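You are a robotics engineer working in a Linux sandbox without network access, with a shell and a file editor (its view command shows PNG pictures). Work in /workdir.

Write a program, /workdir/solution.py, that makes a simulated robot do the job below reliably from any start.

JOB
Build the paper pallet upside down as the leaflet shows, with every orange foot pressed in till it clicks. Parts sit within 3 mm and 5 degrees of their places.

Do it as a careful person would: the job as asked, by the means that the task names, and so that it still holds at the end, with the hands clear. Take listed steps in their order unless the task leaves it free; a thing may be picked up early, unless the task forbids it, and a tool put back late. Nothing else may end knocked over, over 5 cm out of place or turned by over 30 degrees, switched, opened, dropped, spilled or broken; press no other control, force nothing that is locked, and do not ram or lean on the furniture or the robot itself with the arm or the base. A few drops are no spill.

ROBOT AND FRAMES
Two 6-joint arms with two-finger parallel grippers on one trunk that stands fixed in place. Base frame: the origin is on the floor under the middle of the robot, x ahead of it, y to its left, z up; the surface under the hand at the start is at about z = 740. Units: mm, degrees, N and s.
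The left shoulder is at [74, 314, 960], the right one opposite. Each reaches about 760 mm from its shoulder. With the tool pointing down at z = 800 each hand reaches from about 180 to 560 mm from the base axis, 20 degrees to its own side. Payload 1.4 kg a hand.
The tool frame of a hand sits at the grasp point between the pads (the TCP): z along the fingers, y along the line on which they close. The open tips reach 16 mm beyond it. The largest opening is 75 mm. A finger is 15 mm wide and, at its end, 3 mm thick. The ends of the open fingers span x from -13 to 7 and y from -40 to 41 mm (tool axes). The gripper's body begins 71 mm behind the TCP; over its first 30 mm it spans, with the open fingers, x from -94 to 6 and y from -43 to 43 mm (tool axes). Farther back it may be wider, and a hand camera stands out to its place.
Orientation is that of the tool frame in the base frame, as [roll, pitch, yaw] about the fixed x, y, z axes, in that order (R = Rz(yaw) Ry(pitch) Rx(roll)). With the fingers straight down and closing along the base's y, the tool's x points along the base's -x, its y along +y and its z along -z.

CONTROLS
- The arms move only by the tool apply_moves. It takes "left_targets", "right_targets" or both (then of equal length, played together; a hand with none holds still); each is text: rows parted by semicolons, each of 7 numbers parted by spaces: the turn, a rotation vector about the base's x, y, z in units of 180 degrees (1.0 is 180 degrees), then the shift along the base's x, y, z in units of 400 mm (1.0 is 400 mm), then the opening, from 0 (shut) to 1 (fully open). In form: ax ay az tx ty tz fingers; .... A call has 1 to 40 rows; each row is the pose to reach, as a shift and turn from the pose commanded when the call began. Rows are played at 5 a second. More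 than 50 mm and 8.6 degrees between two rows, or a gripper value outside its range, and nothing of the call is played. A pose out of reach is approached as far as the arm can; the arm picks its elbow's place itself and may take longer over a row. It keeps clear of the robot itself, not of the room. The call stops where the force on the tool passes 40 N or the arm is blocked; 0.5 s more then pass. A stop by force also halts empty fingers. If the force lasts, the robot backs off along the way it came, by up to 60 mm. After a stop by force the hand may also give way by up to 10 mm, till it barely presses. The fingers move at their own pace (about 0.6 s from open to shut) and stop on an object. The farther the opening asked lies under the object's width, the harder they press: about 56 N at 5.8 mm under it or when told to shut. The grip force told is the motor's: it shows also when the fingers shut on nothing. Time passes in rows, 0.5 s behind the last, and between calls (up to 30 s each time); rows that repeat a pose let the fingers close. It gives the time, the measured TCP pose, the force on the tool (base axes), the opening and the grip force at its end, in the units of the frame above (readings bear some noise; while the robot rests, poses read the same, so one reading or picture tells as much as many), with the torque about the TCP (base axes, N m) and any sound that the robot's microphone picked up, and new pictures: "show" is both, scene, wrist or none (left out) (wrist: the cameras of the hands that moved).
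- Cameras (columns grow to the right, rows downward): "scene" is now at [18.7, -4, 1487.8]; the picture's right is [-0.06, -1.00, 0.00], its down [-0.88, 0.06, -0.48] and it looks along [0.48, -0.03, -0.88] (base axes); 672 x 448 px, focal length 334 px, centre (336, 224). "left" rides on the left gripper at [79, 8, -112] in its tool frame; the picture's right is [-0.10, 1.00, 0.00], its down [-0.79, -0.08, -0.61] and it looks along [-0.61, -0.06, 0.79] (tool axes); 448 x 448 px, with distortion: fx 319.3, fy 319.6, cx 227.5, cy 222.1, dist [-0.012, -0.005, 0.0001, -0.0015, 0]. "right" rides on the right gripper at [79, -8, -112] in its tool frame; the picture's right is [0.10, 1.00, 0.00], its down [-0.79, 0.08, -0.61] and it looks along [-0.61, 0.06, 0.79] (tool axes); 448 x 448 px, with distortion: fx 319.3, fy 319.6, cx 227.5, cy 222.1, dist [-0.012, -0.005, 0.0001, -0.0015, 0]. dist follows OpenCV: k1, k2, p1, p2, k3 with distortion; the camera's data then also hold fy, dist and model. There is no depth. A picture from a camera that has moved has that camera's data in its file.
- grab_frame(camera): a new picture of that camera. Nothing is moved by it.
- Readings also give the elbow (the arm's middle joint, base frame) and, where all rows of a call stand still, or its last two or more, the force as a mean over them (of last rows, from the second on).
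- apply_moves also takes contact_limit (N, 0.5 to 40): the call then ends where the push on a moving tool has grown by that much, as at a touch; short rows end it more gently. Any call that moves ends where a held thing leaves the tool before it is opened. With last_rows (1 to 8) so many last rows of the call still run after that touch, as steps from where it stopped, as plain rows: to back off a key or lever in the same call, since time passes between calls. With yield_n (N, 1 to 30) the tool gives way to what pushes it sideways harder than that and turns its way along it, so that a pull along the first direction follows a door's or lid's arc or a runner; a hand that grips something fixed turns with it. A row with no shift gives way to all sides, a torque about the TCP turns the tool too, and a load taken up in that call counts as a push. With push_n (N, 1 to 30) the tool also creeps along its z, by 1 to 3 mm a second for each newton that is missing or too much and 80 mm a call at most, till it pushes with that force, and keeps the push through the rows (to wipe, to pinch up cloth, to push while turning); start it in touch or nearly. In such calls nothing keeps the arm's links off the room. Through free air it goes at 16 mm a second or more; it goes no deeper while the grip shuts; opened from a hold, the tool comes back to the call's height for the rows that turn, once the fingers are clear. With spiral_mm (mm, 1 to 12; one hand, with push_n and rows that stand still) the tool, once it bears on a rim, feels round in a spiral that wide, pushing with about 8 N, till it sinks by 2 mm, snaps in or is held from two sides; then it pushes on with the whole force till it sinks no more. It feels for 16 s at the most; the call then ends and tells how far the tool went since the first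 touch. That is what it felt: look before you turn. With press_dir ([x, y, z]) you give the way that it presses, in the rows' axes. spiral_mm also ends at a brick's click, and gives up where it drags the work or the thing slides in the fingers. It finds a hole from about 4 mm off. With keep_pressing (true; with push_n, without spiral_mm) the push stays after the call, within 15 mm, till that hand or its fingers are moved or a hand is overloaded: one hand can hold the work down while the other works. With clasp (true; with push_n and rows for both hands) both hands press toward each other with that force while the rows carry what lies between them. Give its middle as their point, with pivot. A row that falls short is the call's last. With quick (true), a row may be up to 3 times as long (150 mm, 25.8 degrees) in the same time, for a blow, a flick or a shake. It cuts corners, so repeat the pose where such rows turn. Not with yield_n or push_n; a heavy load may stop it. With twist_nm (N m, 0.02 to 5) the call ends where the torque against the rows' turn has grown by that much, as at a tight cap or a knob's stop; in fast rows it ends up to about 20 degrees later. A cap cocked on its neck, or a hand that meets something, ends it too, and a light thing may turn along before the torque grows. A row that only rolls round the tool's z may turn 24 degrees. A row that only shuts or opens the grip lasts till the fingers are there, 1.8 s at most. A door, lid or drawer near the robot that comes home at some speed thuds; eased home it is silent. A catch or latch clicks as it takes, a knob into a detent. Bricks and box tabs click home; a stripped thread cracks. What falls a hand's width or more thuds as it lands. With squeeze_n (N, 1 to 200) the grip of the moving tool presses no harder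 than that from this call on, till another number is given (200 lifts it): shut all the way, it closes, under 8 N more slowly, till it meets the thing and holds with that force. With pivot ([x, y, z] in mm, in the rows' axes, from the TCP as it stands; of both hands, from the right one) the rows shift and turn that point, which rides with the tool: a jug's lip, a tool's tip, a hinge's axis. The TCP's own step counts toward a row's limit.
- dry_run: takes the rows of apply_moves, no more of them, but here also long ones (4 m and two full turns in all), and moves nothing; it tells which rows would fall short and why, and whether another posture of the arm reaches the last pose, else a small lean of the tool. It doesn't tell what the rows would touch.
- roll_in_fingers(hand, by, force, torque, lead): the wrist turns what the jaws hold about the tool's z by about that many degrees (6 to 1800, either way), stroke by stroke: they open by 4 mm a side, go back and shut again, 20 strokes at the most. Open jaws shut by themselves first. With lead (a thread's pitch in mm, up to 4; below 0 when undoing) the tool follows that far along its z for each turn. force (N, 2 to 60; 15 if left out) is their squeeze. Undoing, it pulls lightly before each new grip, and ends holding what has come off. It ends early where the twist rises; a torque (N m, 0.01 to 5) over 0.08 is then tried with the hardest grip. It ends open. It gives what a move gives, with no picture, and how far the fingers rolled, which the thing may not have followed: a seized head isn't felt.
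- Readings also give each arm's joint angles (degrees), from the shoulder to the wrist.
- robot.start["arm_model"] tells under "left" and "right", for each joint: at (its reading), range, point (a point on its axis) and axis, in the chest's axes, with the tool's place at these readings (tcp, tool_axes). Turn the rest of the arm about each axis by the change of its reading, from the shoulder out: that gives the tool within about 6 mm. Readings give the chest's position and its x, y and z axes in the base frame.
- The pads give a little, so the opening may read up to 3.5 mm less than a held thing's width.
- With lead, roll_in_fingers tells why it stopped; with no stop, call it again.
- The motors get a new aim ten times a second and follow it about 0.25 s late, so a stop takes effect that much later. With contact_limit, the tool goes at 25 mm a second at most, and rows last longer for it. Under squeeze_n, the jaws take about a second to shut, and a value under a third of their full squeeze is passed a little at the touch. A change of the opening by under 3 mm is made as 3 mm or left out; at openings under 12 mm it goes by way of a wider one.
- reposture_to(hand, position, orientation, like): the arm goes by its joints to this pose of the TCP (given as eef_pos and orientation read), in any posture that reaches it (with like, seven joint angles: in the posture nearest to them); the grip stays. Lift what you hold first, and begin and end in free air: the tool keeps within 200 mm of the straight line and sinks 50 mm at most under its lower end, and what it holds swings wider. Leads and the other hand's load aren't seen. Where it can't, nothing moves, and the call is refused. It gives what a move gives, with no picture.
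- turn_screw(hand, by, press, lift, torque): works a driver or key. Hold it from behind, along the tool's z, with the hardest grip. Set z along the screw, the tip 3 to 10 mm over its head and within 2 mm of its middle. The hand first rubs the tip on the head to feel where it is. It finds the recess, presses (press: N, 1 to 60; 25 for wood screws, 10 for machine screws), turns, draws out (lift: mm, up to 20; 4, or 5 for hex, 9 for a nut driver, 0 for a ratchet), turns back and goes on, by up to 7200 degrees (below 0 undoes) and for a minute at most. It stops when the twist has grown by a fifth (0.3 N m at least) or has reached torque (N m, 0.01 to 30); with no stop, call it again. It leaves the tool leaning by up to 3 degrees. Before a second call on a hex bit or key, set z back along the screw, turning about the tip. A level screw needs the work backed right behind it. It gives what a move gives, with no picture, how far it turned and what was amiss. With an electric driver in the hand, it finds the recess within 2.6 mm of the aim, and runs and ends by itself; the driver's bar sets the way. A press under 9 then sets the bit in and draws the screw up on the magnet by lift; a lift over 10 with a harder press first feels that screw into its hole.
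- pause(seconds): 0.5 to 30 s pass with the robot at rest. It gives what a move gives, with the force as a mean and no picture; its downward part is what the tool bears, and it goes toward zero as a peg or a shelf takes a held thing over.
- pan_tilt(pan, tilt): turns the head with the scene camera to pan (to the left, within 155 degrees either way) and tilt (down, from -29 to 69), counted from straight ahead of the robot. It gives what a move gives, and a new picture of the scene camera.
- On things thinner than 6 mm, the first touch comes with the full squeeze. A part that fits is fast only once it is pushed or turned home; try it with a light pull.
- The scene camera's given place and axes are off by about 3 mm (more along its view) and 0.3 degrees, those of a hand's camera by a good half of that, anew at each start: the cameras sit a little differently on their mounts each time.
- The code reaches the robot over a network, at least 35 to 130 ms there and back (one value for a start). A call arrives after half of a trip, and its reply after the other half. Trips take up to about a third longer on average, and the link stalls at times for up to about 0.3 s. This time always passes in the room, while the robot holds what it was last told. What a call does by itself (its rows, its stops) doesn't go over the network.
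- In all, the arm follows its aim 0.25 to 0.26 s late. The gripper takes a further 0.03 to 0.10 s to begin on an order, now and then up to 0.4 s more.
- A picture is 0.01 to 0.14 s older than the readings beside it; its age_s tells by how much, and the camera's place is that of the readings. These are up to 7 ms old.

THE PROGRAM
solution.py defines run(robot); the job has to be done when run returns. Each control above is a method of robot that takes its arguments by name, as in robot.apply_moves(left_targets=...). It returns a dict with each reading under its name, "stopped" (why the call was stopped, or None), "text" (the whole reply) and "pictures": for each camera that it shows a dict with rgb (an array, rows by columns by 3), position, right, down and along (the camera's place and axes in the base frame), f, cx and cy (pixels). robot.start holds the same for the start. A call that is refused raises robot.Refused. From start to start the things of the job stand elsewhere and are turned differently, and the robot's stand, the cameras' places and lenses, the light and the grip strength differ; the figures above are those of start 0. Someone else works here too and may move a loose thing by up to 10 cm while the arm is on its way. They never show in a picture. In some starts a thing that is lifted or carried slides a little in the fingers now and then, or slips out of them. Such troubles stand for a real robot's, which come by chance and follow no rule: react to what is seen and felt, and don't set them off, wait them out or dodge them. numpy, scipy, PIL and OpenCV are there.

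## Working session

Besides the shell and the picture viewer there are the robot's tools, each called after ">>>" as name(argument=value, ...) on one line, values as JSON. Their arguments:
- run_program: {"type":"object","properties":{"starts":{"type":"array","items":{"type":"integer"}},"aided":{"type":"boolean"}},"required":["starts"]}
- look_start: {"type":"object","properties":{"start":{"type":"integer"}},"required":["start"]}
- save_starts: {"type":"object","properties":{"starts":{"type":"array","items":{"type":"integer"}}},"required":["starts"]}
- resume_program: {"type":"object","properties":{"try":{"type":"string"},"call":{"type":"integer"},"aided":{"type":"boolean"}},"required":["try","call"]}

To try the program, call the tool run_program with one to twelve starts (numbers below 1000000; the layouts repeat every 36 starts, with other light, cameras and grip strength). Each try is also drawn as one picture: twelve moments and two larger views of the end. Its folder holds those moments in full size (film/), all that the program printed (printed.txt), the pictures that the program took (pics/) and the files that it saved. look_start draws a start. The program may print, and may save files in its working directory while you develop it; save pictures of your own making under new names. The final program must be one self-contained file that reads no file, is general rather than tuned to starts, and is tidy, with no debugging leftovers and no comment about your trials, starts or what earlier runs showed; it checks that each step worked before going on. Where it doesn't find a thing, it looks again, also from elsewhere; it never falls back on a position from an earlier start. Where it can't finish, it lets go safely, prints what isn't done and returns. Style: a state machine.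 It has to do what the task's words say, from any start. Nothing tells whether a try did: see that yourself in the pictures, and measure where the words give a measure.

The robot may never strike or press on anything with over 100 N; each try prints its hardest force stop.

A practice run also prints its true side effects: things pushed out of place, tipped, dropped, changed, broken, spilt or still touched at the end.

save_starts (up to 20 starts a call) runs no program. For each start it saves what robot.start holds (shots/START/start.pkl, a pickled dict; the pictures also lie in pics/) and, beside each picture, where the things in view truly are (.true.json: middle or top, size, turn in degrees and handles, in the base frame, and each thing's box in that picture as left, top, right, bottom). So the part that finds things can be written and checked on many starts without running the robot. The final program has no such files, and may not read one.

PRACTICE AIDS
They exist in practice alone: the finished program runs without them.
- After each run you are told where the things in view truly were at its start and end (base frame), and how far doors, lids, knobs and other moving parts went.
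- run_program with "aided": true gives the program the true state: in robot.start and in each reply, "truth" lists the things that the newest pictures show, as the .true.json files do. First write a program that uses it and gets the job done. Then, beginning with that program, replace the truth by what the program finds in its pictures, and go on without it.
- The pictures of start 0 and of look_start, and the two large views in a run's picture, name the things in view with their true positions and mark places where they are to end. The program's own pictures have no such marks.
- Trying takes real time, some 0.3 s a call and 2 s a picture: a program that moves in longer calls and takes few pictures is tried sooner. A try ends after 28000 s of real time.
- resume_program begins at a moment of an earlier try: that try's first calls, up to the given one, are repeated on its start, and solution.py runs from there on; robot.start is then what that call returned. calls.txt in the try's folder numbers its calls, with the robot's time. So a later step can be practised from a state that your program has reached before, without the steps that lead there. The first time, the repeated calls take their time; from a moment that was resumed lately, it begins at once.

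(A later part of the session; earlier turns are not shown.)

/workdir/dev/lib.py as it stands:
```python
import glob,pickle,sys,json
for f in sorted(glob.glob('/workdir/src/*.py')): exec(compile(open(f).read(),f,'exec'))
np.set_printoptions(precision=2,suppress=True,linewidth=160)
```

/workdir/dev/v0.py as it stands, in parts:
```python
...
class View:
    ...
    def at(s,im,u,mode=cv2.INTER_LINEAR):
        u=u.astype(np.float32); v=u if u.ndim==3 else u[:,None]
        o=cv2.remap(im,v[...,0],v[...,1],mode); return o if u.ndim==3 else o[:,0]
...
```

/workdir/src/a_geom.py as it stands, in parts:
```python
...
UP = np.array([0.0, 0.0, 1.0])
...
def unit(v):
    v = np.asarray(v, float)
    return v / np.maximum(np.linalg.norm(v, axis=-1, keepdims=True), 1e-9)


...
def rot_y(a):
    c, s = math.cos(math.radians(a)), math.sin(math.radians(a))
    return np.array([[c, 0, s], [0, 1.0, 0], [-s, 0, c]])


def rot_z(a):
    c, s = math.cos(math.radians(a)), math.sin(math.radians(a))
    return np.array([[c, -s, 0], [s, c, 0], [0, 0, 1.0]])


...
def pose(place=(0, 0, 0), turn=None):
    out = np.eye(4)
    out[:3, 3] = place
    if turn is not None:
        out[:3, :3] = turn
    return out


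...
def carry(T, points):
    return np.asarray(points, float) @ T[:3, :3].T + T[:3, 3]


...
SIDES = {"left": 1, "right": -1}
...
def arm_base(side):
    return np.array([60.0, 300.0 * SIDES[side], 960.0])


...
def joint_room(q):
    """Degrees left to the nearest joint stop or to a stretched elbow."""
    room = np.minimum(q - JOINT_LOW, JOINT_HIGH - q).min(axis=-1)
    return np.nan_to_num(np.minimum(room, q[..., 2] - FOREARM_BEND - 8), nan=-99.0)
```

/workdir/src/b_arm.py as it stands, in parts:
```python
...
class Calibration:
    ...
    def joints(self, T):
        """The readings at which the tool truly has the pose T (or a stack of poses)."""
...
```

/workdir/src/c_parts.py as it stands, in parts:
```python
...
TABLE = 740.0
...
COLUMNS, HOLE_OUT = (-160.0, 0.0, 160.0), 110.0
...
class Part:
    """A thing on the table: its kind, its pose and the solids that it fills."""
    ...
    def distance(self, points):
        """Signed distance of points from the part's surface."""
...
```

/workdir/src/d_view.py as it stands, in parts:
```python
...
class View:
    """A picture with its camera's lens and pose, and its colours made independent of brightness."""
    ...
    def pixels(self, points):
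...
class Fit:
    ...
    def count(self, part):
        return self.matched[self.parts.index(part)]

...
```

>>> run_program(starts=[60,61,62,63,64,65,66,67,68,69,70,71], aided=true)

```text
start 60: the program ran to its end; ended at 9 s after 4 calls; force stops 0; side effects: none; picture: runs/011_start60/film.png
truly, at the start (base frame, mm): pallet deck middle [442.0, -54.0, 750.0], turned -177.0 degrees; pallet core middle [416.0, 270.0, 770.0], turned -127.0 degrees; pallet core middle [290.0, 366.0, 770.0], turned 45.0 degrees; pallet core middle [348.0, 450.0, 770.0], turned -66.0 degrees; pallet core middle [326.0, 255.0, 770.0], turned -17.0 degrees; pallet core middle [483.0, 179.0, 770.0], turned -23.0 degrees; pallet core middle [321.0, 155.0, 770.0], turned -166.0 degrees; pallet runner middle [461.0, -294.0, 748.0], turned 87.0 degrees; pallet runner middle [395.0, -384.0, 748.0], turned -90.0 degrees; pallet foot middle [277.0, 255.0, 761.0], turned 18.0 degrees; pallet foot middle [533.0, 345.0, 761.0], turned -81.0 degrees; pallet foot middle [546.0, 499.0, 761.0], turned 141.0 degrees; pallet foot middle [572.0, 243.0, 761.0], turned 146.0 degrees; pallet foot middle [684.0, 361.0, 761.0], turned -13.0 degrees; pallet foot middle [436.0, 506.0, 761.0], turned 174.0 degrees
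truly, at the end (base frame, mm): pallet deck middle [442.0, -54.0, 750.0], turned -177.0 degrees; pallet core middle [416.0, 270.0, 770.0], turned -127.0 degrees; pallet core middle [290.0, 366.0, 770.0], turned 45.0 degrees; pallet core middle [348.0, 450.0, 770.0], turned -66.0 degrees; pallet core middle [326.0, 255.0, 770.0], turned -17.0 degrees; pallet core middle [483.0, 179.0, 770.0], turned -23.0 degrees; pallet core middle [321.0, 155.0, 770.0], turned -166.0 degrees; pallet runner middle [461.0, -294.0, 748.0], turned 87.0 degrees; pallet runner middle [395.0, -384.0, 748.0], turned -90.0 degrees; pallet runner middle [446.0, -557.0, 748.0], turned -91.0 degrees; pallet foot middle [277.0, 255.0, 761.0], turned 18.0 degrees; pallet foot middle [533.0, 345.0, 761.0], turned -81.0 degrees; pallet foot middle [546.0, 499.0, 761.0], turned 141.0 degrees; pallet foot middle [572.0, 243.0, 761.0], turned 146.0 degrees; pallet foot middle [684.0, 361.0, 761.0], turned -13.0 degrees; pallet foot middle [436.0, 506.0, 761.0], turned 174.0 degrees

start 61: the program ran to its end; ended at 9 s after 4 calls; force stops 0; side effects: none; picture: runs/011_start61/film.png
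truly, at the start (base frame, mm): pallet deck middle [375.0, 20.0, 750.0], turned -90.0 degrees; pallet core middle [220.0, 494.0, 770.0], turned -67.0 degrees; pallet core middle [219.0, 360.0, 770.0], turned 176.0 degrees; pallet core middle [300.0, 562.0, 770.0], turned -89.0 degrees; pallet core middle [348.0, 281.0, 770.0], turned 29.0 degrees; pallet core middle [452.0, 296.0, 770.0], turned -8.0 degrees; pallet core middle [246.0, 277.0, 770.0], turned -85.0 degrees; pallet runner middle [354.0, -230.0, 748.0], turned -88.0 degrees; pallet runner middle [428.0, -317.0, 748.0], turned -87.0 degrees; pallet foot middle [426.0, 579.0, 761.0], turned -173.0 degrees; pallet foot middle [329.0, 384.0, 761.0], turned 161.0 degrees; pallet foot middle [340.0, 455.0, 761.0], turned -55.0 degrees; pallet foot middle [606.0, 386.0, 761.0], turned 92.0 degrees; pallet foot middle [480.0, 382.0, 761.0], turned -108.0 degrees; pallet foot middle [539.0, 275.0, 761.0], turned 177.0 degrees
truly, at the end (base frame, mm): pallet deck middle [375.0, 20.0, 750.0], turned -90.0 degrees; pallet core middle [220.0, 494.0, 770.0], turned -67.0 degrees; pallet core middle [219.0, 360.0, 770.0], turned 176.0 degrees; pallet core middle [300.0, 562.0, 770.0], turned -89.0 degrees; pallet core middle [348.0, 281.0, 770.0], turned 29.0 degrees; pallet core middle [452.0, 296.0, 770.0], turned -8.0 degrees; pallet core middle [246.0, 277.0, 770.0], turned -85.0 degrees; pallet runner middle [354.0, -230.0, 748.0], turned -88.0 degrees; pallet runner middle [428.0, -317.0, 748.0], turned -87.0 degrees; pallet runner middle [392.0, -437.0, 748.0], turned -84.0 degrees; pallet foot middle [426.0, 579.0, 761.0], turned -173.0 degrees; pallet foot middle [329.0, 384.0, 761.0], turned 161.0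 degrees; pallet foot middle [340.0, 455.0, 761.0], turned -55.0 degrees; pallet foot middle [606.0, 386.0, 761.0], turned 92.0 degrees; pallet foot middle [480.0, 382.0, 761.0], turned -108.0 degrees; pallet foot middle [539.0, 275.0, 761.0], turned 177.0 degrees

start 62: the program ran to its end; ended at 9 s after 4 calls; force stops 0; side effects: none; picture: runs/011_start62/film.png
truly, at the start (base frame, mm): pallet deck middle [435.0, -126.0, 750.0], turned -90.0 degrees; pallet core middle [240.0, 251.0, 770.0], turned 170.0 degrees; pallet core middle [353.0, 236.0, 770.0], turned -66.0 degrees; pallet core middle [604.0, 287.0, 770.0], turned 160.0 degrees; pallet core middle [236.0, 8.0, 770.0], turned 49.0 degrees; pallet core middle [448.0, 422.0, 770.0], turned 7.0 degrees; pallet core middle [555.0, 121.0, 770.0], turned -156.0 degrees; pallet runner middle [396.0, -387.0, 748.0], turned -89.0 degrees; pallet runner middle [477.0, -515.0, 748.0], turned -108.0 degrees; pallet foot middle [413.0, 136.0, 761.0], turned 82.0 degrees; pallet foot middle [314.0, 125.0, 761.0], turned -172.0 degrees; pallet foot middle [440.0, 269.0, 761.0], turned -136.0 degrees; pallet foot middle [342.0, 349.0, 761.0], turned 14.0 degrees; pallet foot middle [629.0, 195.0, 761.0], turned -142.0 degrees; pallet foot middle [682.0, 395.0, 761.0], turned 68.0 degrees
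truly, at the end (base frame, mm): pallet deck middle [435.0, -126.0, 750.0], turned -90.0 degrees; pallet core middle [240.0, 251.0, 770.0], turned 170.0 degrees; pallet core middle [353.0, 236.0, 770.0], turned -66.0 degrees; pallet core middle [604.0, 287.0, 770.0], turned 160.0 degrees; pallet core middle [236.0, 8.0, 770.0], turned 49.0 degrees; pallet core middle [448.0, 422.0, 770.0], turned 7.0 degrees; pallet core middle [555.0, 121.0, 770.0], turned -156.0 degrees; pallet runner middle [396.0, -387.0, 748.0], turned -89.0 degrees; pallet runner middle [500.0, -649.0, 748.0], turned -91.0 degrees; pallet runner middle [477.0, -515.0, 748.0], turned -108.0 degrees; pallet foot middle [413.0, 136.0, 761.0], turned 82.0 degrees; pallet foot middle [314.0, 125.0, 761.0], turned -172.0 degrees; pallet foot middle [440.0, 269.0, 761.0], turned -136.0 degrees; pallet foot middle [342.0, 349.0, 761.0], turned 14.0 degrees; pallet foot middle [629.0, 195.0, 761.0], turned -142.0 degrees; pallet foot middle [682.0, 395.0, 761.0], turned 68.0 degrees

start 63: the program ran to its end; ended at 8 s after 4 calls; force stops 0; side effects: none; picture: runs/011_start63/film.png
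truly, at the start (base frame, mm): pallet deck middle [375.0, -87.0, 750.0], turned 176.0 degrees; pallet core middle [224.0, 390.0, 770.0], turned 15.0 degrees; pallet core middle [348.0, 200.0, 770.0], turned -179.0 degrees; pallet core middle [259.0, 167.0, 770.0], turned -16.0 degrees; pallet core middle [309.0, 457.0, 770.0], turned -76.0 degrees; pallet core middle [237.0, 315.0, 770.0], turned -150.0 degrees; pallet core middle [401.0, 127.0, 770.0], turned 35.0 degrees; pallet runner middle [523.0, -309.0, 748.0], turned -96.0 degrees; pallet runner middle [349.0, -413.0, 748.0], turned 86.0 degrees; pallet foot middle [577.0, 315.0, 761.0], turned -144.0 degrees; pallet foot middle [421.0, 370.0, 761.0], turned 158.0 degrees; pallet foot middle [540.0, 457.0, 761.0], turned -10.0 degrees; pallet foot middle [365.0, 513.0, 761.0], turned 172.0 degrees; pallet foot middle [570.0, 139.0, 761.0], turned -10.0 degrees; pallet foot middle [336.0, 306.0, 761.0], turned 55.0 degrees
truly, at the end (base frame, mm): pallet deck middle [375.0, -87.0, 750.0], turned 176.0 degrees; pallet core middle [224.0, 390.0, 770.0], turned 15.0 degrees; pallet core middle [348.0, 200.0, 770.0], turned -179.0 degrees; pallet core middle [259.0, 167.0, 770.0], turned -16.0 degrees; pallet core middle [309.0, 457.0, 770.0], turned -76.0 degrees; pallet core middle [237.0, 315.0, 770.0], turned -150.0 degrees; pallet core middle [401.0, 127.0, 770.0], turned 35.0 degrees; pallet runner middle [523.0, -309.0, 748.0], turned -96.0 degrees; pallet runner middle [349.0, -413.0, 748.0], turned 86.0 degrees; pallet runner middle [366.0, -553.0, 748.0], turned -73.0 degrees; pallet foot middle [577.0, 315.0, 761.0], turned -144.0 degrees; pallet foot middle [421.0, 370.0, 761.0], turned 158.0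 degrees; pallet foot middle [540.0, 457.0, 761.0], turned -10.0 degrees; pallet foot middle [365.0, 513.0, 761.0], turned 172.0 degrees; pallet foot middle [570.0, 139.0, 761.0], turned -10.0 degrees; pallet foot middle [336.0, 306.0, 761.0], turned 55.0 degrees

start 64: the program ran to its end; ended at 9 s after 4 calls; force stops 0; side effects: none; picture: runs/011_start64/film.png
truly, at the start (base frame, mm): pallet deck middle [475.0, 20.0, 750.0], turned -90.0 degrees; pallet core middle [317.0, 267.0, 770.0], turned -82.0 degrees; pallet core middle [660.0, 369.0, 770.0], turned 130.0 degrees; pallet core middle [433.0, 530.0, 770.0], turned 72.0 degrees; pallet core middle [463.0, 273.0, 770.0], turned -49.0 degrees; pallet core middle [513.0, 563.0, 770.0], turned -66.0 degrees; pallet core middle [388.0, 316.0, 770.0], turned 106.0 degrees; pallet runner middle [459.0, -248.0, 748.0], turned -90.0 degrees; pallet runner middle [569.0, -342.0, 748.0], turned -84.0 degrees; pallet foot middle [684.0, 204.0, 761.0], turned -105.0 degrees; pallet foot middle [454.0, 420.0, 761.0], turned 100.0 degrees; pallet foot middle [311.0, 456.0, 761.0], turned -146.0 degrees; pallet foot middle [555.0, 291.0, 761.0], turned 92.0 degrees; pallet foot middle [604.0, 572.0, 761.0], turned 160.0 degrees; pallet foot middle [568.0, 422.0, 761.0], turned -27.0 degrees
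truly, at the end (base frame, mm): pallet deck middle [475.0, 20.0, 750.0], turned -90.0 degrees; pallet core middle [317.0, 267.0, 770.0], turned -82.0 degrees; pallet core middle [660.0, 369.0, 770.0], turned 130.0 degrees; pallet core middle [433.0, 530.0, 770.0], turned 72.0 degrees; pallet core middle [463.0, 273.0, 770.0], turned -49.0 degrees; pallet core middle [513.0, 563.0, 770.0], turned -66.0 degrees; pallet core middle [388.0, 316.0, 770.0], turned 106.0 degrees; pallet runner middle [459.0, -248.0, 748.0], turned -90.0 degrees; pallet runner middle [569.0, -342.0, 748.0], turned -84.0 degrees; pallet runner middle [520.0, -509.0, 748.0], turned -65.0 degrees; pallet foot middle [684.0, 204.0, 761.0], turned -105.0 degrees; pallet foot middle [454.0, 420.0, 761.0], turned 100.0 degrees; pallet foot middle [311.0, 456.0, 761.0], turned -146.0 degrees; pallet foot middle [555.0, 291.0, 761.0], turned 92.0 degrees; pallet foot middle [604.0, 572.0, 761.0], turned 160.0 degrees; pallet foot middle [568.0, 422.0, 761.0], turned -27.0 degrees

start 65: the program ran to its end; ended at 9 s after 4 calls; force stops 0; side effects: none; picture: runs/011_start65/film.png
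truly, at the start (base frame, mm): pallet deck middle [411.0, -79.0, 750.0], turned -95.0 degrees; pallet core middle [419.0, 336.0, 770.0], turned 81.0 degrees; pallet core middle [340.0, 367.0, 770.0], turned 91.0 degrees; pallet core middle [304.0, 471.0, 770.0], turned -168.0 degrees; pallet core middle [275.0, 205.0, 770.0], turned -33.0 degrees; pallet core middle [270.0, 312.0, 770.0], turned -4.0 degrees; pallet core middle [337.0, 298.0, 770.0], turned -161.0 degrees; pallet runner middle [498.0, -356.0, 748.0], turned -90.0 degrees; pallet runner middle [425.0, -431.0, 748.0], turned -90.0 degrees; pallet runner middle [472.0, -549.0, 748.0], turned -100.0 degrees; pallet foot middle [601.0, 220.0, 761.0], turned 89.0 degrees; pallet foot middle [420.0, 466.0, 761.0], turned 124.0 degrees; pallet foot middle [363.0, 204.0, 761.0], turned -107.0 degrees; pallet foot middle [735.0, 272.0, 761.0], turned -1.0 degrees; pallet foot middle [473.0, 258.0, 761.0], turned -168.0 degrees; pallet foot middle [509.0, 379.0, 761.0], turned 167.0 degrees
truly, at the end (base frame, mm): pallet deck middle [411.0, -79.0, 750.0], turned -95.0 degrees; pallet core middle [419.0, 336.0, 770.0], turned 81.0 degrees; pallet core middle [340.0, 367.0, 770.0], turned 91.0 degrees; pallet core middle [304.0, 471.0, 770.0], turned -168.0 degrees; pallet core middle [275.0, 205.0, 770.0], turned -33.0 degrees; pallet core middle [270.0, 312.0, 770.0], turned -4.0 degrees; pallet core middle [337.0, 298.0, 770.0], turned -161.0 degrees; pallet runner middle [498.0, -356.0, 748.0], turned -90.0 degrees; pallet runner middle [425.0, -431.0, 748.0], turned -90.0 degrees; pallet runner middle [472.0, -549.0, 748.0], turned -100.0 degrees; pallet foot middle [601.0, 220.0, 761.0], turned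 89.0 degrees; pallet foot middle [420.0, 466.0, 761.0], turned 124.0 degrees; pallet foot middle [363.0, 204.0, 761.0], turned -107.0 degrees; pallet foot middle [735.0, 272.0, 761.0], turned -1.0 degrees; pallet foot middle [473.0, 258.0, 761.0], turned -168.0 degrees; pallet foot middle [509.0, 379.0, 761.0], turned 167.0 degrees

start 66: the program ran to its end; ended at 9 s after 4 calls; force stops 0; side effects: none; picture: runs/011_start66/film.png
truly, at the start (base frame, mm): pallet deck middle [425.0, -30.0, 750.0], turned -90.0 degrees; pallet core middle [393.0, 247.0, 770.0], turned 124.0 degrees; pallet core middle [307.0, 283.0, 770.0], turned -163.0 degrees; pallet core middle [282.0, 215.0, 770.0], turned 170.0 degrees; pallet core middle [463.0, 482.0, 770.0], turned 56.0 degrees; pallet core middle [355.0, 467.0, 770.0], turned 54.0 degrees; pallet core middle [754.0, 343.0, 770.0], turned -9.0 degrees; pallet runner middle [547.0, -287.0, 748.0], turned 87.0 degrees; pallet runner middle [441.0, -399.0, 748.0], turned -84.0 degrees; pallet foot middle [496.0, 223.0, 761.0], turned -79.0 degrees; pallet foot middle [622.0, 302.0, 761.0], turned 139.0 degrees; pallet foot middle [464.0, 380.0, 761.0], turned -83.0 degrees; pallet foot middle [625.0, 149.0, 761.0], turned -160.0 degrees; pallet foot middle [461.0, 321.0, 761.0], turned -3.0 degrees; pallet foot middle [554.0, 423.0, 761.0], turned -73.0 degrees
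truly, at the end (base frame, mm): pallet deck middle [425.0, -30.0, 750.0], turned -90.0 degrees; pallet core middle [393.0, 247.0, 770.0], turned 124.0 degrees; pallet core middle [307.0, 283.0, 770.0], turned -163.0 degrees; pallet core middle [282.0, 215.0, 770.0], turned 170.0 degrees; pallet core middle [463.0, 482.0, 770.0], turned 56.0 degrees; pallet core middle [355.0, 467.0, 770.0], turned 54.0 degrees; pallet core middle [754.0, 343.0, 770.0], turned -9.0 degrees; pallet runner middle [547.0, -287.0, 748.0], turned 87.0 degrees; pallet runner middle [441.0, -399.0, 748.0], turned -84.0 degrees; pallet runner middle [539.0, -536.0, 748.0], turned -91.0 degrees; pallet foot middle [496.0, 223.0, 761.0], turned -79.0 degrees; pallet foot middle [622.0, 302.0, 761.0], turned 139.0 degrees; pallet foot middle [464.0, 380.0, 761.0], turned -83.0 degrees; pallet foot middle [625.0, 149.0, 761.0], turned -160.0 degrees; pallet foot middle [461.0, 321.0, 761.0], turned -3.0 degrees; pallet foot middle [554.0, 423.0, 761.0], turned -73.0 degrees

start 67: the program ran to its end; ended at 9 s after 4 calls; force stops 0; side effects: none; picture: runs/011_start67/film.png
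truly, at the start (base frame, mm): pallet deck middle [425.0, -30.0, 750.0], turned -90.0 degrees; pallet core middle [720.0, 266.0, 770.0], turned -139.0 degrees; pallet core middle [260.0, 219.0, 770.0], turned 147.0 degrees; pallet core middle [264.0, 381.0, 770.0], turned 75.0 degrees; pallet core middle [529.0, 502.0, 770.0], turned -121.0 degrees; pallet core middle [249.0, 295.0, 770.0], turned 27.0 degrees; pallet core middle [424.0, 465.0, 770.0], turned 176.0 degrees; pallet runner middle [408.0, -281.0, 748.0], turned -88.0 degrees; pallet runner middle [415.0, -369.0, 748.0], turned -94.0 degrees; pallet foot middle [502.0, 222.0, 761.0], turned -128.0 degrees; pallet foot middle [486.0, 335.0, 781.0], turned -90.0 degrees; pallet foot middle [616.0, 203.0, 761.0], turned -161.0 degrees; pallet foot middle [383.0, 244.0, 761.0], turned -130.0 degrees; pallet foot middle [352.0, 357.0, 761.0], turned -166.0 degrees
truly, at the end (base frame, mm): pallet deck middle [425.0, -30.0, 750.0], turned -90.0 degrees; pallet core middle [720.0, 266.0, 770.0], turned -139.0 degrees; pallet core middle [260.0, 219.0, 770.0], turned 147.0 degrees; pallet core middle [264.0, 381.0, 770.0], turned 75.0 degrees; pallet core middle [529.0, 502.0, 770.0], turned -121.0 degrees; pallet core middle [249.0, 295.0, 770.0], turned 27.0 degrees; pallet core middle [424.0, 465.0, 770.0], turned 176.0 degrees; pallet runner middle [408.0, -281.0, 748.0], turned -88.0 degrees; pallet runner middle [415.0, -369.0, 748.0], turned -94.0 degrees; pallet runner middle [432.0, -515.0, 748.0], turned -95.0 degrees; pallet foot middle [502.0, 222.0, 761.0], turned -128.0 degrees; pallet foot middle [486.0, 335.0, 781.0], turned -90.0 degrees; pallet foot middle [616.0, 203.0, 761.0], turned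 -161.0 degrees; pallet foot middle [383.0, 244.0, 761.0], turned -130.0 degrees; pallet foot middle [661.0, 394.0, 761.0], turned 76.0 degrees; pallet foot middle [352.0, 357.0, 761.0], turned -166.0 degrees

start 68: the program ran to its end; ended at 6 s after 4 calls; force stops 0; side effects: none; picture: runs/011_start68/film.png
truly, at the start (base frame, mm): pallet deck middle [475.0, -30.0, 750.0], turned -90.0 degrees; pallet core middle [391.0, 225.0, 770.0], turned -132.0 degrees; pallet core middle [287.0, 126.0, 770.0], turned 178.0 degrees; pallet core middle [395.0, 472.0, 770.0], turned 50.0 degrees; pallet core middle [580.0, 354.0, 770.0], turned -2.0 degrees; pallet core middle [493.0, 500.0, 770.0], turned -158.0 degrees; pallet core middle [670.0, 342.0, 770.0], turned 165.0 degrees; pallet runner middle [513.0, -292.0, 748.0], turned -89.0 degrees; pallet runner middle [509.0, -417.0, 748.0], turned -87.0 degrees; pallet runner middle [576.0, -566.0, 748.0], turned -103.0 degrees; pallet foot middle [406.0, 362.0, 761.0], turned -164.0 degrees; pallet foot middle [658.0, 261.0, 761.0], turned 170.0 degrees; pallet foot middle [327.0, 323.0, 761.0], turned -141.0 degrees; pallet foot middle [686.0, 0.0, 761.0], turned 4.0 degrees; pallet foot middle [506.0, 233.0, 761.0], turned 9.0 degrees; pallet foot middle [601.0, 433.0, 761.0], turned -105.0 degrees
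truly, at the end (base frame, mm): pallet deck middle [475.0, -30.0, 750.0], turned -90.0 degrees; pallet core middle [391.0, 225.0, 770.0], turned -132.0 degrees; pallet core middle [287.0, 126.0, 770.0], turned 178.0 degrees; pallet core middle [395.0, 472.0, 770.0], turned 50.0 degrees; pallet core middle [580.0, 354.0, 770.0], turned -2.0 degrees; pallet core middle [493.0, 500.0, 770.0], turned -158.0 degrees; pallet core middle [670.0, 342.0, 770.0], turned 165.0 degrees; pallet runner middle [513.0, -292.0, 748.0], turned -89.0 degrees; pallet runner middle [509.0, -417.0, 748.0], turned -87.0 degrees; pallet runner middle [576.0, -566.0, 748.0], turned -103.0 degrees; pallet foot middle [406.0, 362.0, 761.0], turned -164.0 degrees; pallet foot middle [658.0, 261.0, 761.0], turned 170.0 degrees; pallet foot middle [327.0, 323.0, 761.0], turned -141.0 degrees; pallet foot middle [686.0, 0.0, 761.0], turned 4.0 degrees; pallet foot middle [506.0, 233.0, 761.0], turned 9.0 degrees; pallet foot middle [601.0, 433.0, 761.0], turned -105.0 degrees

start 69: the program ran to its end; ended at 8 s after 4 calls; force stops 0; side effects: none; picture: runs/011_start69/film.png
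truly, at the start (base frame, mm): pallet deck middle [448.0, 34.0, 750.0], turned -90.0 degrees; pallet core middle [314.0, 524.0, 770.0], turned 144.0 degrees; pallet core middle [393.0, 539.0, 770.0], turned -72.0 degrees; pallet core middle [395.0, 295.0, 770.0], turned -58.0 degrees; pallet core middle [320.0, 311.0, 770.0], turned 92.0 degrees; pallet core middle [478.0, 348.0, 770.0], turned -74.0 degrees; pallet runner middle [498.0, -230.0, 748.0], turned -84.0 degrees; pallet runner middle [478.0, -334.0, 748.0], turned -95.0 degrees; pallet runner middle [492.0, -490.0, 748.0], turned -109.0 degrees; pallet foot middle [679.0, 219.0, 761.0], turned 40.0 degrees; pallet foot middle [583.0, 334.0, 761.0], turned -154.0 degrees; pallet foot middle [519.0, 468.0, 761.0], turned -96.0 degrees; pallet foot middle [695.0, 432.0, 761.0], turned 91.0 degrees; pallet foot middle [693.0, 340.0, 761.0], turned -26.0 degrees; pallet foot middle [348.0, 409.0, 761.0], turned 159.0 degrees
truly, at the end (base frame, mm): pallet deck middle [448.0, 34.0, 750.0], turned -90.0 degrees; pallet core middle [314.0, 524.0, 770.0], turned 144.0 degrees; pallet core middle [639.0, 542.0, 770.0], turned 69.0 degrees; pallet core middle [393.0, 539.0, 770.0], turned -72.0 degrees; pallet core middle [395.0, 295.0, 770.0], turned -58.0 degrees; pallet core middle [320.0, 311.0, 770.0], turned 92.0 degrees; pallet core middle [478.0, 348.0, 770.0], turned -74.0 degrees; pallet runner middle [498.0, -230.0, 748.0], turned -84.0 degrees; pallet runner middle [478.0, -334.0, 748.0], turned -95.0 degrees; pallet runner middle [492.0, -490.0, 748.0], turned -109.0 degrees; pallet foot middle [679.0, 219.0, 761.0], turned 40.0 degrees; pallet foot middle [583.0, 334.0, 761.0], turned -154.0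 degrees; pallet foot middle [519.0, 468.0, 761.0], turned -96.0 degrees; pallet foot middle [695.0, 432.0, 761.0], turned 91.0 degrees; pallet foot middle [693.0, 340.0, 761.0], turned -26.0 degrees; pallet foot middle [348.0, 409.0, 761.0], turned 159.0 degrees

start 70: the program ran to its end; ended at 9 s after 4 calls; force stops 0; side effects: none; picture: runs/011_start70/film.png
truly, at the start (base frame, mm): pallet deck middle [406.0, 16.0, 750.0], turned -90.0 degrees; pallet core middle [250.0, 379.0, 770.0], turned 95.0 degrees; pallet core middle [434.0, 551.0, 770.0], turned 16.0 degrees; pallet core middle [393.0, 300.0, 770.0], turned -71.0 degrees; pallet core middle [290.0, 534.0, 770.0], turned -175.0 degrees; pallet core middle [487.0, 265.0, 770.0], turned -48.0 degrees; pallet runner middle [419.0, -244.0, 748.0], turned -94.0 degrees; pallet runner middle [447.0, -332.0, 748.0], turned -91.0 degrees; pallet runner middle [491.0, -447.0, 748.0], turned -91.0 degrees; pallet foot middle [622.0, 27.0, 761.0], turned -131.0 degrees; pallet foot middle [351.0, 428.0, 761.0], turned 86.0 degrees; pallet foot middle [455.0, 451.0, 781.0], turned -100.0 degrees; pallet foot middle [618.0, 250.0, 761.0], turned 179.0 degrees; pallet foot middle [736.0, 411.0, 761.0], turned -175.0 degrees; pallet foot middle [562.0, 342.0, 761.0], turned -75.0 degrees
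truly, at the end (base frame, mm): pallet deck middle [406.0, 16.0, 750.0], turned -90.0 degrees; pallet core middle [619.0, 458.0, 770.0], turned -172.0 degrees; pallet core middle [250.0, 379.0, 770.0], turned 95.0 degrees; pallet core middle [434.0, 551.0, 770.0], turned 16.0 degrees; pallet core middle [393.0, 300.0, 770.0], turned -71.0 degrees; pallet core middle [290.0, 534.0, 770.0], turned -175.0 degrees; pallet core middle [487.0, 265.0, 770.0], turned -48.0 degrees; pallet runner middle [419.0, -244.0, 748.0], turned -94.0 degrees; pallet runner middle [447.0, -332.0, 748.0], turned -91.0 degrees; pallet runner middle [491.0, -447.0, 748.0], turned -91.0 degrees; pallet foot middle [622.0, 27.0, 761.0], turned -131.0 degrees; pallet foot middle [351.0, 428.0, 761.0], turned 86.0 degrees; pallet foot middle [455.0, 451.0, 781.0], turned -100.0 degrees; pallet foot middle [618.0, 250.0, 761.0], turned 179.0 degrees; pallet foot middle [736.0, 411.0, 761.0], turned -175.0 degrees; pallet foot middle [562.0, 342.0, 761.0], turned -75.0 degrees

start 71: the program ran to its end; ended at 9 s after 4 calls; force stops 0; side effects: none; picture: runs/011_start71/film.png
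truly, at the start (base frame, mm): pallet deck middle [475.0, 120.0, 750.0], turned -90.0 degrees; pallet core middle [331.0, 668.0, 770.0], turned -114.0 degrees; pallet core middle [313.0, 444.0, 770.0], turned -66.0 degrees; pallet core middle [334.0, 594.0, 770.0], turned 173.0 degrees; pallet core middle [577.0, 505.0, 770.0], turned 146.0 degrees; pallet core middle [290.0, 371.0, 770.0], turned -172.0 degrees; pallet core middle [388.0, 521.0, 770.0], turned -89.0 degrees; pallet runner middle [475.0, -142.0, 748.0], turned -90.0 degrees; pallet runner middle [498.0, -246.0, 748.0], turned 93.0 degrees; pallet runner middle [587.0, -405.0, 748.0], turned -93.0 degrees; pallet foot middle [633.0, 399.0, 761.0], turned -38.0 degrees; pallet foot middle [505.0, 428.0, 761.0], turned -88.0 degrees; pallet foot middle [682.0, 303.0, 761.0], turned -60.0 degrees; pallet foot middle [448.0, 385.0, 761.0], turned -9.0 degrees; pallet foot middle [442.0, 690.0, 761.0], turned 100.0 degrees; pallet foot middle [569.0, 647.0, 761.0], turned -142.0 degrees
truly, at the end (base frame, mm): pallet deck middle [475.0, 120.0, 750.0], turned -90.0 degrees; pallet core middle [331.0, 668.0, 770.0], turned -114.0 degrees; pallet core middle [313.0, 444.0, 770.0], turned -66.0 degrees; pallet core middle [334.0, 594.0, 770.0], turned 173.0 degrees; pallet core middle [577.0, 505.0, 770.0], turned 146.0 degrees; pallet core middle [290.0, 371.0, 770.0], turned -172.0 degrees; pallet core middle [388.0, 521.0, 770.0], turned -89.0 degrees; pallet runner middle [475.0, -142.0, 748.0], turned -90.0 degrees; pallet runner middle [498.0, -246.0, 748.0], turned 93.0 degrees; pallet runner middle [587.0, -405.0, 748.0], turned -93.0 degrees; pallet foot middle [633.0, 399.0, 761.0], turned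 -38.0 degrees; pallet foot middle [505.0, 428.0, 761.0], turned -88.0 degrees; pallet foot middle [682.0, 303.0, 761.0], turned -60.0 degrees; pallet foot middle [448.0, 385.0, 761.0], turned -9.0 degrees; pallet foot middle [442.0, 690.0, 761.0], turned 100.0 degrees; pallet foot middle [569.0, 647.0, 761.0], turned -142.0 degrees
```

```bash
cd /workdir && mkdir -p data && python - <<'EOF'
import glob,pickle,cv2,numpy as np
D={}
for d in glob.glob('runs/0[01][901]_start*'):
    s=int(d.split('start')[1])
    if s<36: continue
    P,_=pickle.load(open(d+'/pics.pkl','rb')); D[s-36]=P[0]
pickle.dump(D,open('data/scenes.pkl','wb')); print(len(D))
ims=[]
for s in (0,1,3,8,15,18,20,26,27,29,32,35):
    im=D[s]['pic']['rgb'][40:340,50:610,::-1].copy(); cv2.putText(im,str(s),(5,25),0,0.8,(0,255,255),2); ims.append(im)
cv2.imwrite('dev/a.png',np.vstack([np.hstack(ims[i:i+3]) for i in range(0,12,3)]))
print({k:v for k,v in D[0]['pic'].items() if k!='rgb'})
for s in range(36): print(s,[ (t['name'],t.get('centre'),t.get('yaw'),t.get('size')) for t in D[s]['truth'] if t['name'][7:] not in('core','foot','runner','deck')] or '',end='; ')
EOF
grep -l leaflet shots/*/pics/*.true.json | head; rm -f dev/m?.png dev/sd_*.png
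```

```text
36
{'position': array([2.2900e+01, 1.0000e-01, 1.4921e+03]), 'right': array([ 0.0015, -1.    ,  0.    ]), 'down': array([-0.8473, -0.0012, -0.5311]), 'along': array([ 5.311e-01,  8.000e-04, -8.473e-01]), 'f': 271.9, 'cx': 336.0, 'cy': 224.0, 'age_s': 0.043}
0 ; 1 ; 2 ; 3 ; 4 ; 5 ; 6 ; 7 ; 8 ; 9 ; 10 ; 11 ; 12 ; 13 ; 14 ; 15 ; 16 ; 17 ; 18 ; 19 ; 20 ; 21 ; 22 ; 23 ; 24 ; 25 ; 26 ; 27 ; 28 ; 29 ; 30 ; 31 ; 32 ; 33 ; 34 ; 35 ; 
```

View /workdir/dev/a.png

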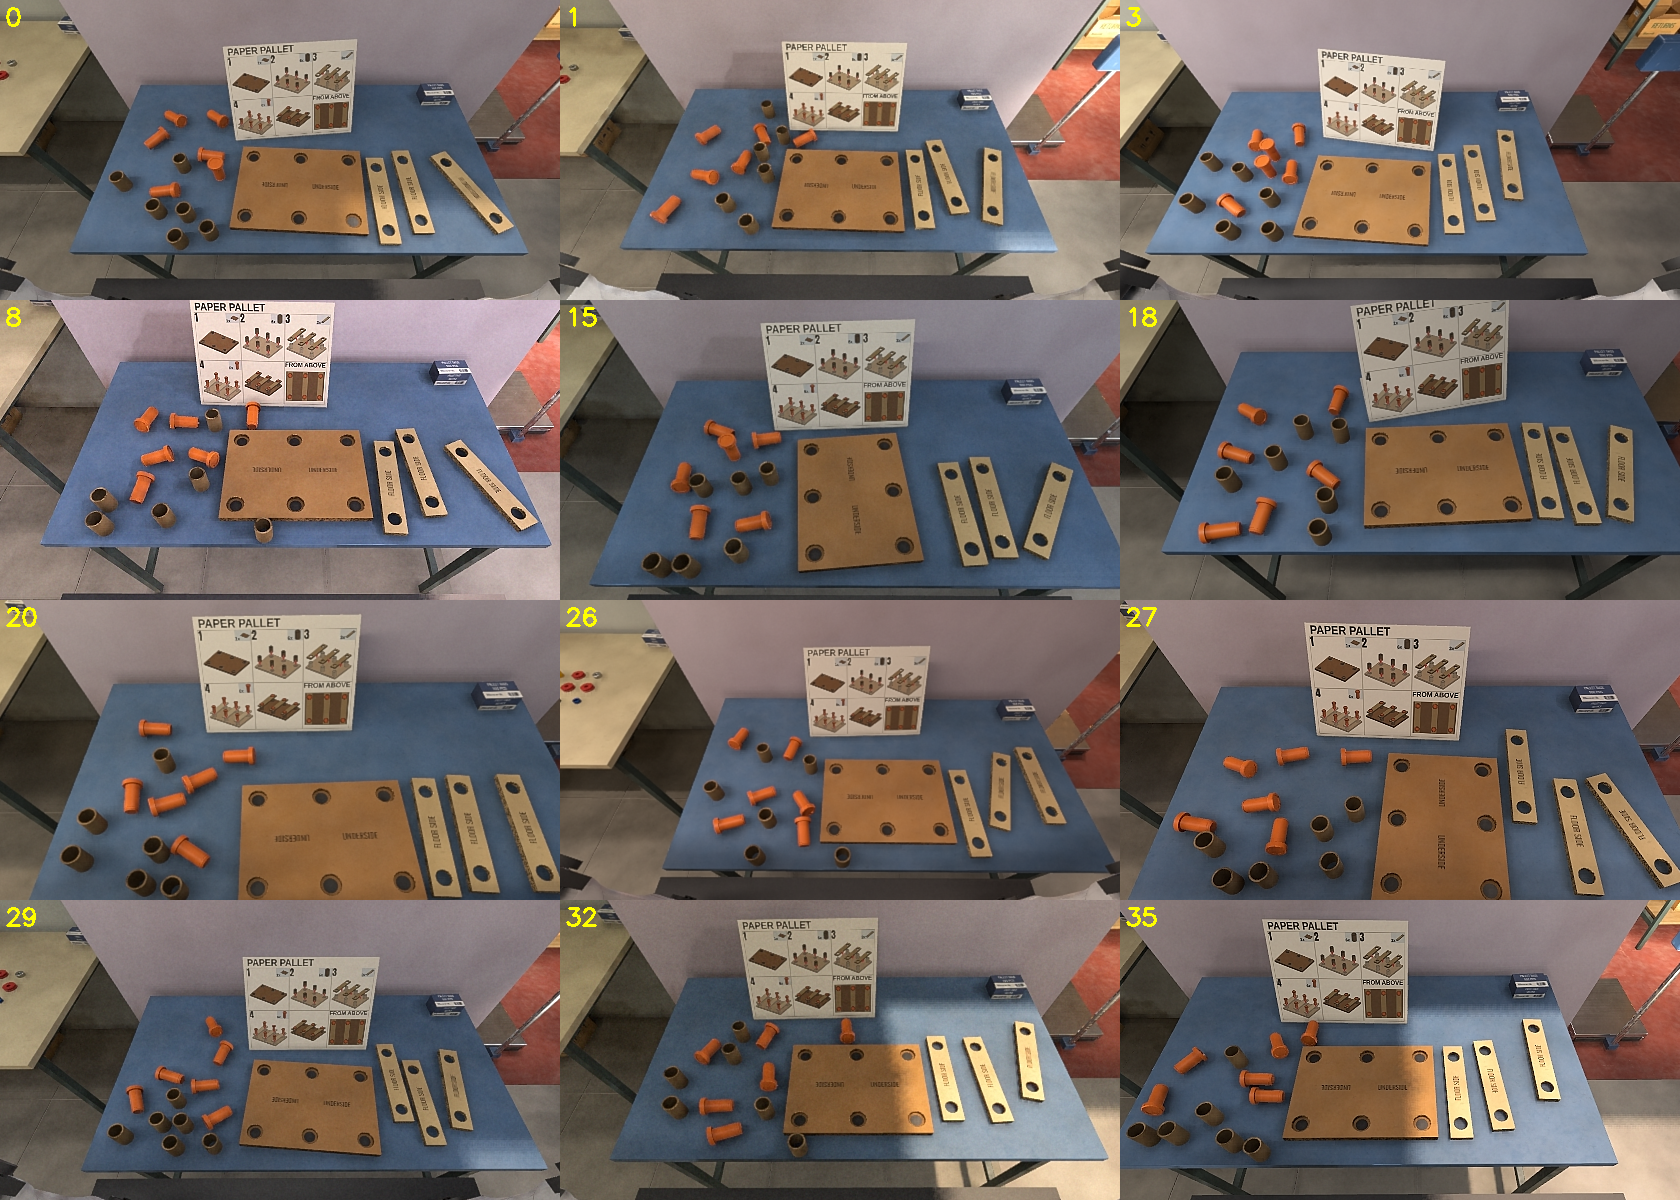

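```bash
cd /workdir && cat > src/e_plan.py <<'EOF'


# ---------------------------------------------------------------- planning

DOWN = np.diag([-1.0, 1, -1])
PAD = np.array([-3.0, 0, 1])
ROBOT_BODY = [Part("robot", pose((0, 0, 585)), [(np.array([166.0, 440, 300]), 0.0, False)]),
              Part("robot", pose((0, 0, 1200)), [(np.array([60.0, 60, 400]), 0.0, True)])] + [
              Part("robot", pose(arm_base(side)), [(np.array([55.0, 55, 90]), 0.0, True)]) for side in SIDES]


def finger_rows(width):
    """Slices through a finger, from its tip back: z, least and greatest x, inner and outer y."""
    z = np.array([14.0, 4, -8, -21, -35, -49, -63])
    back = np.interp(z, [-58, -48, -35, -20, 0, 16], [-94, -72, -53, -36, -16, -6])
    return np.c_[z, back, np.full(7, 6.0), np.full(7, width / 2), width / 2 + 4 + 0.3 * (14 - z)]


def hand_balls(side, width):
    """Balls that fill the hand at an opening: x, y, z and radius in the tool's frame."""
    balls = [(x, y, -84, 18) for x in (-80, -56, -32, -8) for y in (-28, 0, 28)]
    balls += [(-44, 0, -125, 38), (-44, 0, -190, 68), (25, 0, -128, 12), (55, 0, -128, 12), (87, 8 * SIDES[side], -123, 20)]
    for z, back, front, inner, outer in finger_rows(width):
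        radius = (outer - inner) / 2
        for x in np.linspace(back + radius, front - radius, 2 if z > 0 else 4):
            balls += [(x, sense * (inner + radius), z, radius) for sense in (-1, 1)]
    return np.array(balls)


def part_balls(part):
    if part.kind == "runner":
        return np.array([(x, y, 0, 11) for x in np.linspace(-142, 142, 15) for y in (-20, 0, 20)])
    return np.array([(0, 0, z, 26) for z in ((-24, 0, 28) if part.kind == "foot" else (-16, 16))])


def clearance(tools, balls, obstacles):
    """For each tool pose, the least gap between its balls and the table or the obstacles."""
    points = np.einsum("nij,mj->nmi", tools[:, :3, :3], balls[:, :3]) + tools[:, None, :3, 3]
    low, high = points.min(axis=(0, 1)) - 100, points.max(axis=(0, 1)) + 100
    gaps = points[..., 2] - TABLE
    for obstacle in obstacles:
        if obstacle.distance(np.clip(obstacle.place, low, high)) < 30 or obstacle.kind in ("robot", "leaflet"):
            gaps = np.minimum(gaps, obstacle.distance(points))
    return (gaps - balls[:, 3]).min(axis=1)


class Grasp:
    """A way to hold a part: how far along it, how the hand leans against it, and the width held."""

    def __init__(self, along, lean, width, cost=0.0, height=0.0):
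        self.along, self.lean, self.width, self.cost, self.height = along, lean, width, cost, height

    @property
    def opening(self):
        return min(self.width + 16, 72)

    def tools(self, kind, at, side):
        """The tool poses that hold a part of this pose in this way."""
        grip = pose((0, 0, 0), rot_y(self.lean) @ DOWN) @ pose(-PAD)
        if kind == "runner":
            grip = pose((self.along, 0, 0), rot_y(self.lean) @ DOWN)
            grip[2, 3] = 16 * math.cos(math.radians(self.lean)) + 6 * abs(math.sin(math.radians(self.lean))) - 4.5
            return at @ SPINS[[0, len(SPINS) // 2]] @ grip
        axis = at[:3, 2]
        first = UP if abs(axis[2]) < 0.8 else at[:3, 3] - arm_base(side)
        across = unit(np.cross(axis, first))
        frame = pose(at[:3, 3] + axis * self.along, np.c_[np.cross(across, axis), across, axis])
        return frame @ SPINS @ grip @ pose((0, 0, -self.height))


def hole_in_sight(along, lean):
    """Whether the hand's camera sees one of the holes of a runner that is held in this way."""
    holes = (np.array([[-HOLE_OUT, 0, 0], [HOLE_OUT, 0, 0]]) - [along, 0, 0]) @ rot_y(lean) @ DOWN
    angles = np.degrees(np.arctan2(79 - holes[:, 0], 115 + holes[:, 2]))
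    return bool(np.any((angles > 7) & (angles < 51)))


SPINS = np.array([pose(turn=rot_z(angle)) for angle in range(0, 360, 12)])
GRASPS = {
    "core": [Grasp(16, lean, 44, 0.004 * abs(lean)) for lean in range(-64, 65, 8)],
    "foot": [Grasp(35, lean, 48, 0.008 * abs(lean)) for lean in range(-108, 109, 6)]
            + [Grasp(-22, sense * lean, 34, 1.0) for lean in range(84, 139, 9) for sense in (-1, 1)],
    "runner": [Grasp(along, lean, 58, 0.01 * abs(along)) for along in range(-75, 76, 15) for lean in range(-45, 28, 9)
               if hole_in_sight(along, lean)],
}


def backed_off(tools, share=1.0):
    """Where the hand waits and looks before it goes in to these poses."""
    out = np.array(tools)
    out[..., :3, 3] += share * (35 * UP - 55 * out[..., :3, 2])
    return out


def raised(tools, by):
    out = np.array(tools)
    out[..., 2, 3] += by
    return out


def reach_costs(arm, tools, width, obstacles, lift=70.0):
    """How awkward it is to go to each pose, back off from it and lift from it; infinite if it can't be done."""
    ways = np.array([tools, backed_off(tools, 0.4), backed_off(tools), raised(tools, lift)])
    rooms = joint_room(arm.calibration.joints(ways))
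    room = np.minimum(rooms[0], rooms[1:].min(axis=0) + 2)
    costs = np.full(len(tools), np.inf)
    open_ = np.flatnonzero((room > 3) & (tools[:, 2, 2] < 0.15))
    if len(open_):
        balls = hand_balls(arm.side, width)
        gap = clearance(ways[:3, open_].reshape(-1, 4, 4), balls, obstacles).reshape(3, -1).min(axis=0)
        lean = np.arccos(-tools[open_, 2, 2].clip(-1, 1))
        costs[open_] = (np.where(gap > 0.5, 2 * np.exp(-gap.clip(0) / 4), np.inf) + 2 * np.exp(-room[open_] / 8)
                        + 0.6 * lean ** 2 + 0.5 * np.abs(tools[open_, 2, 1]))
    return costs


class Stand:
    """A pose in which a part rests, with each arm's best tool pose for each grasp there."""

    def __init__(self, kind, at, obstacles, cost=0.0):
        self.kind, self.at, self.obstacles, self.cost = kind, at, obstacles, cost
        self.options = {}

    def reach(self, arm):
        if arm.side not in self.options:
            grasps = GRASPS[self.kind]
            tools = np.array([grasp.tools(self.kind, self.at, arm.side) for grasp in grasps])
            costs = np.empty(tools.shape[:2])
            for opening in {grasp.opening for grasp in grasps}:
                these = [grasp.opening == opening for grasp in grasps]
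                costs[these] = reach_costs(arm, tools[these].reshape(-1, 4, 4), opening, self.obstacles).reshape(-1, tools.shape[1])
            self.options[arm.side] = costs.min(axis=1), tools[np.arange(len(grasps)), costs.argmin(axis=1)]
        return self.options[arm.side]


class Transfer:
    """One arm taking a part from one stand to another."""

    def __init__(self, arms, source, target):
        self.source, self.target, self.cost = source, target, np.inf
        grasps = GRASPS[source.kind]
        for arm in arms:
            take_costs, takes = source.reach(arm)
            if np.isinf(take_costs).all():
                continue
            put_costs, puts = target.reach(arm)
            costs = take_costs + put_costs + [grasp.cost for grasp in grasps] + target.cost
            best = int(costs.argmin())
            if costs[best] < self.cost:
                self.cost, self.arm, self.grasp, self.take, self.put = costs[best], arm, grasps[best], takes[best], puts[best]
EOF
python - <<'EOF'
import re
s=open('/workdir/src/b_arm.py').read()
print(s.count('held'))
EOF
cat > dev/x1.py <<'EOF'
def hand_mask(v,a):
    T=a.tool
    for s in (-1,1):
        pts=[(x,s*y,z) for z,b,f,i,o in finger_rows(a.width) for x in (b,f+1) for y in (i-1,o+1)]+[(x,s*(a.width/2+y),18) for x in(-7,7) for y in (-1,4)]
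        cv2.fillConvexPoly(v.free,cv2.convexHull(v.pixels(carry(T,pts)).round().astype(np.int32)),0)
    pts=[(x,y,z) for x in (-96,8) for y in(-62,62) for z in(-62,-90)]
    cv2.fillConvexPoly(v.free,cv2.convexHull(v.pixels(carry(T,pts)).round().astype(np.int32)),0)
EOF
cat > dev/h2.py <<'EOF'
exec(open('/workdir/dev/lib.py').read()); exec(open('/workdir/dev/x1.py').read())
P,_=pickle.load(open('runs/007_start6/pics.pkl','rb'))
class A: pass
ims=[]
for p in [P[i] for i in (4,5,8,9)]:
    v=View(p['pic']); a=A(); a.tool=p['read']; a.width=p['width']; hand_mask(v,a)
    im=(255*(p['pic']['rgb'][:,:,::-1]/255)**.6).astype(np.uint8).copy(); cv2.drawContours(im,cv2.findContours(v.free,cv2.RETR_LIST,1)[0],-1,(0,255,0),1); ims.append(im)
cv2.imwrite('dev/a.png',np.hstack(ims))
EOF
python dev/h2.py
```

```text
1
```

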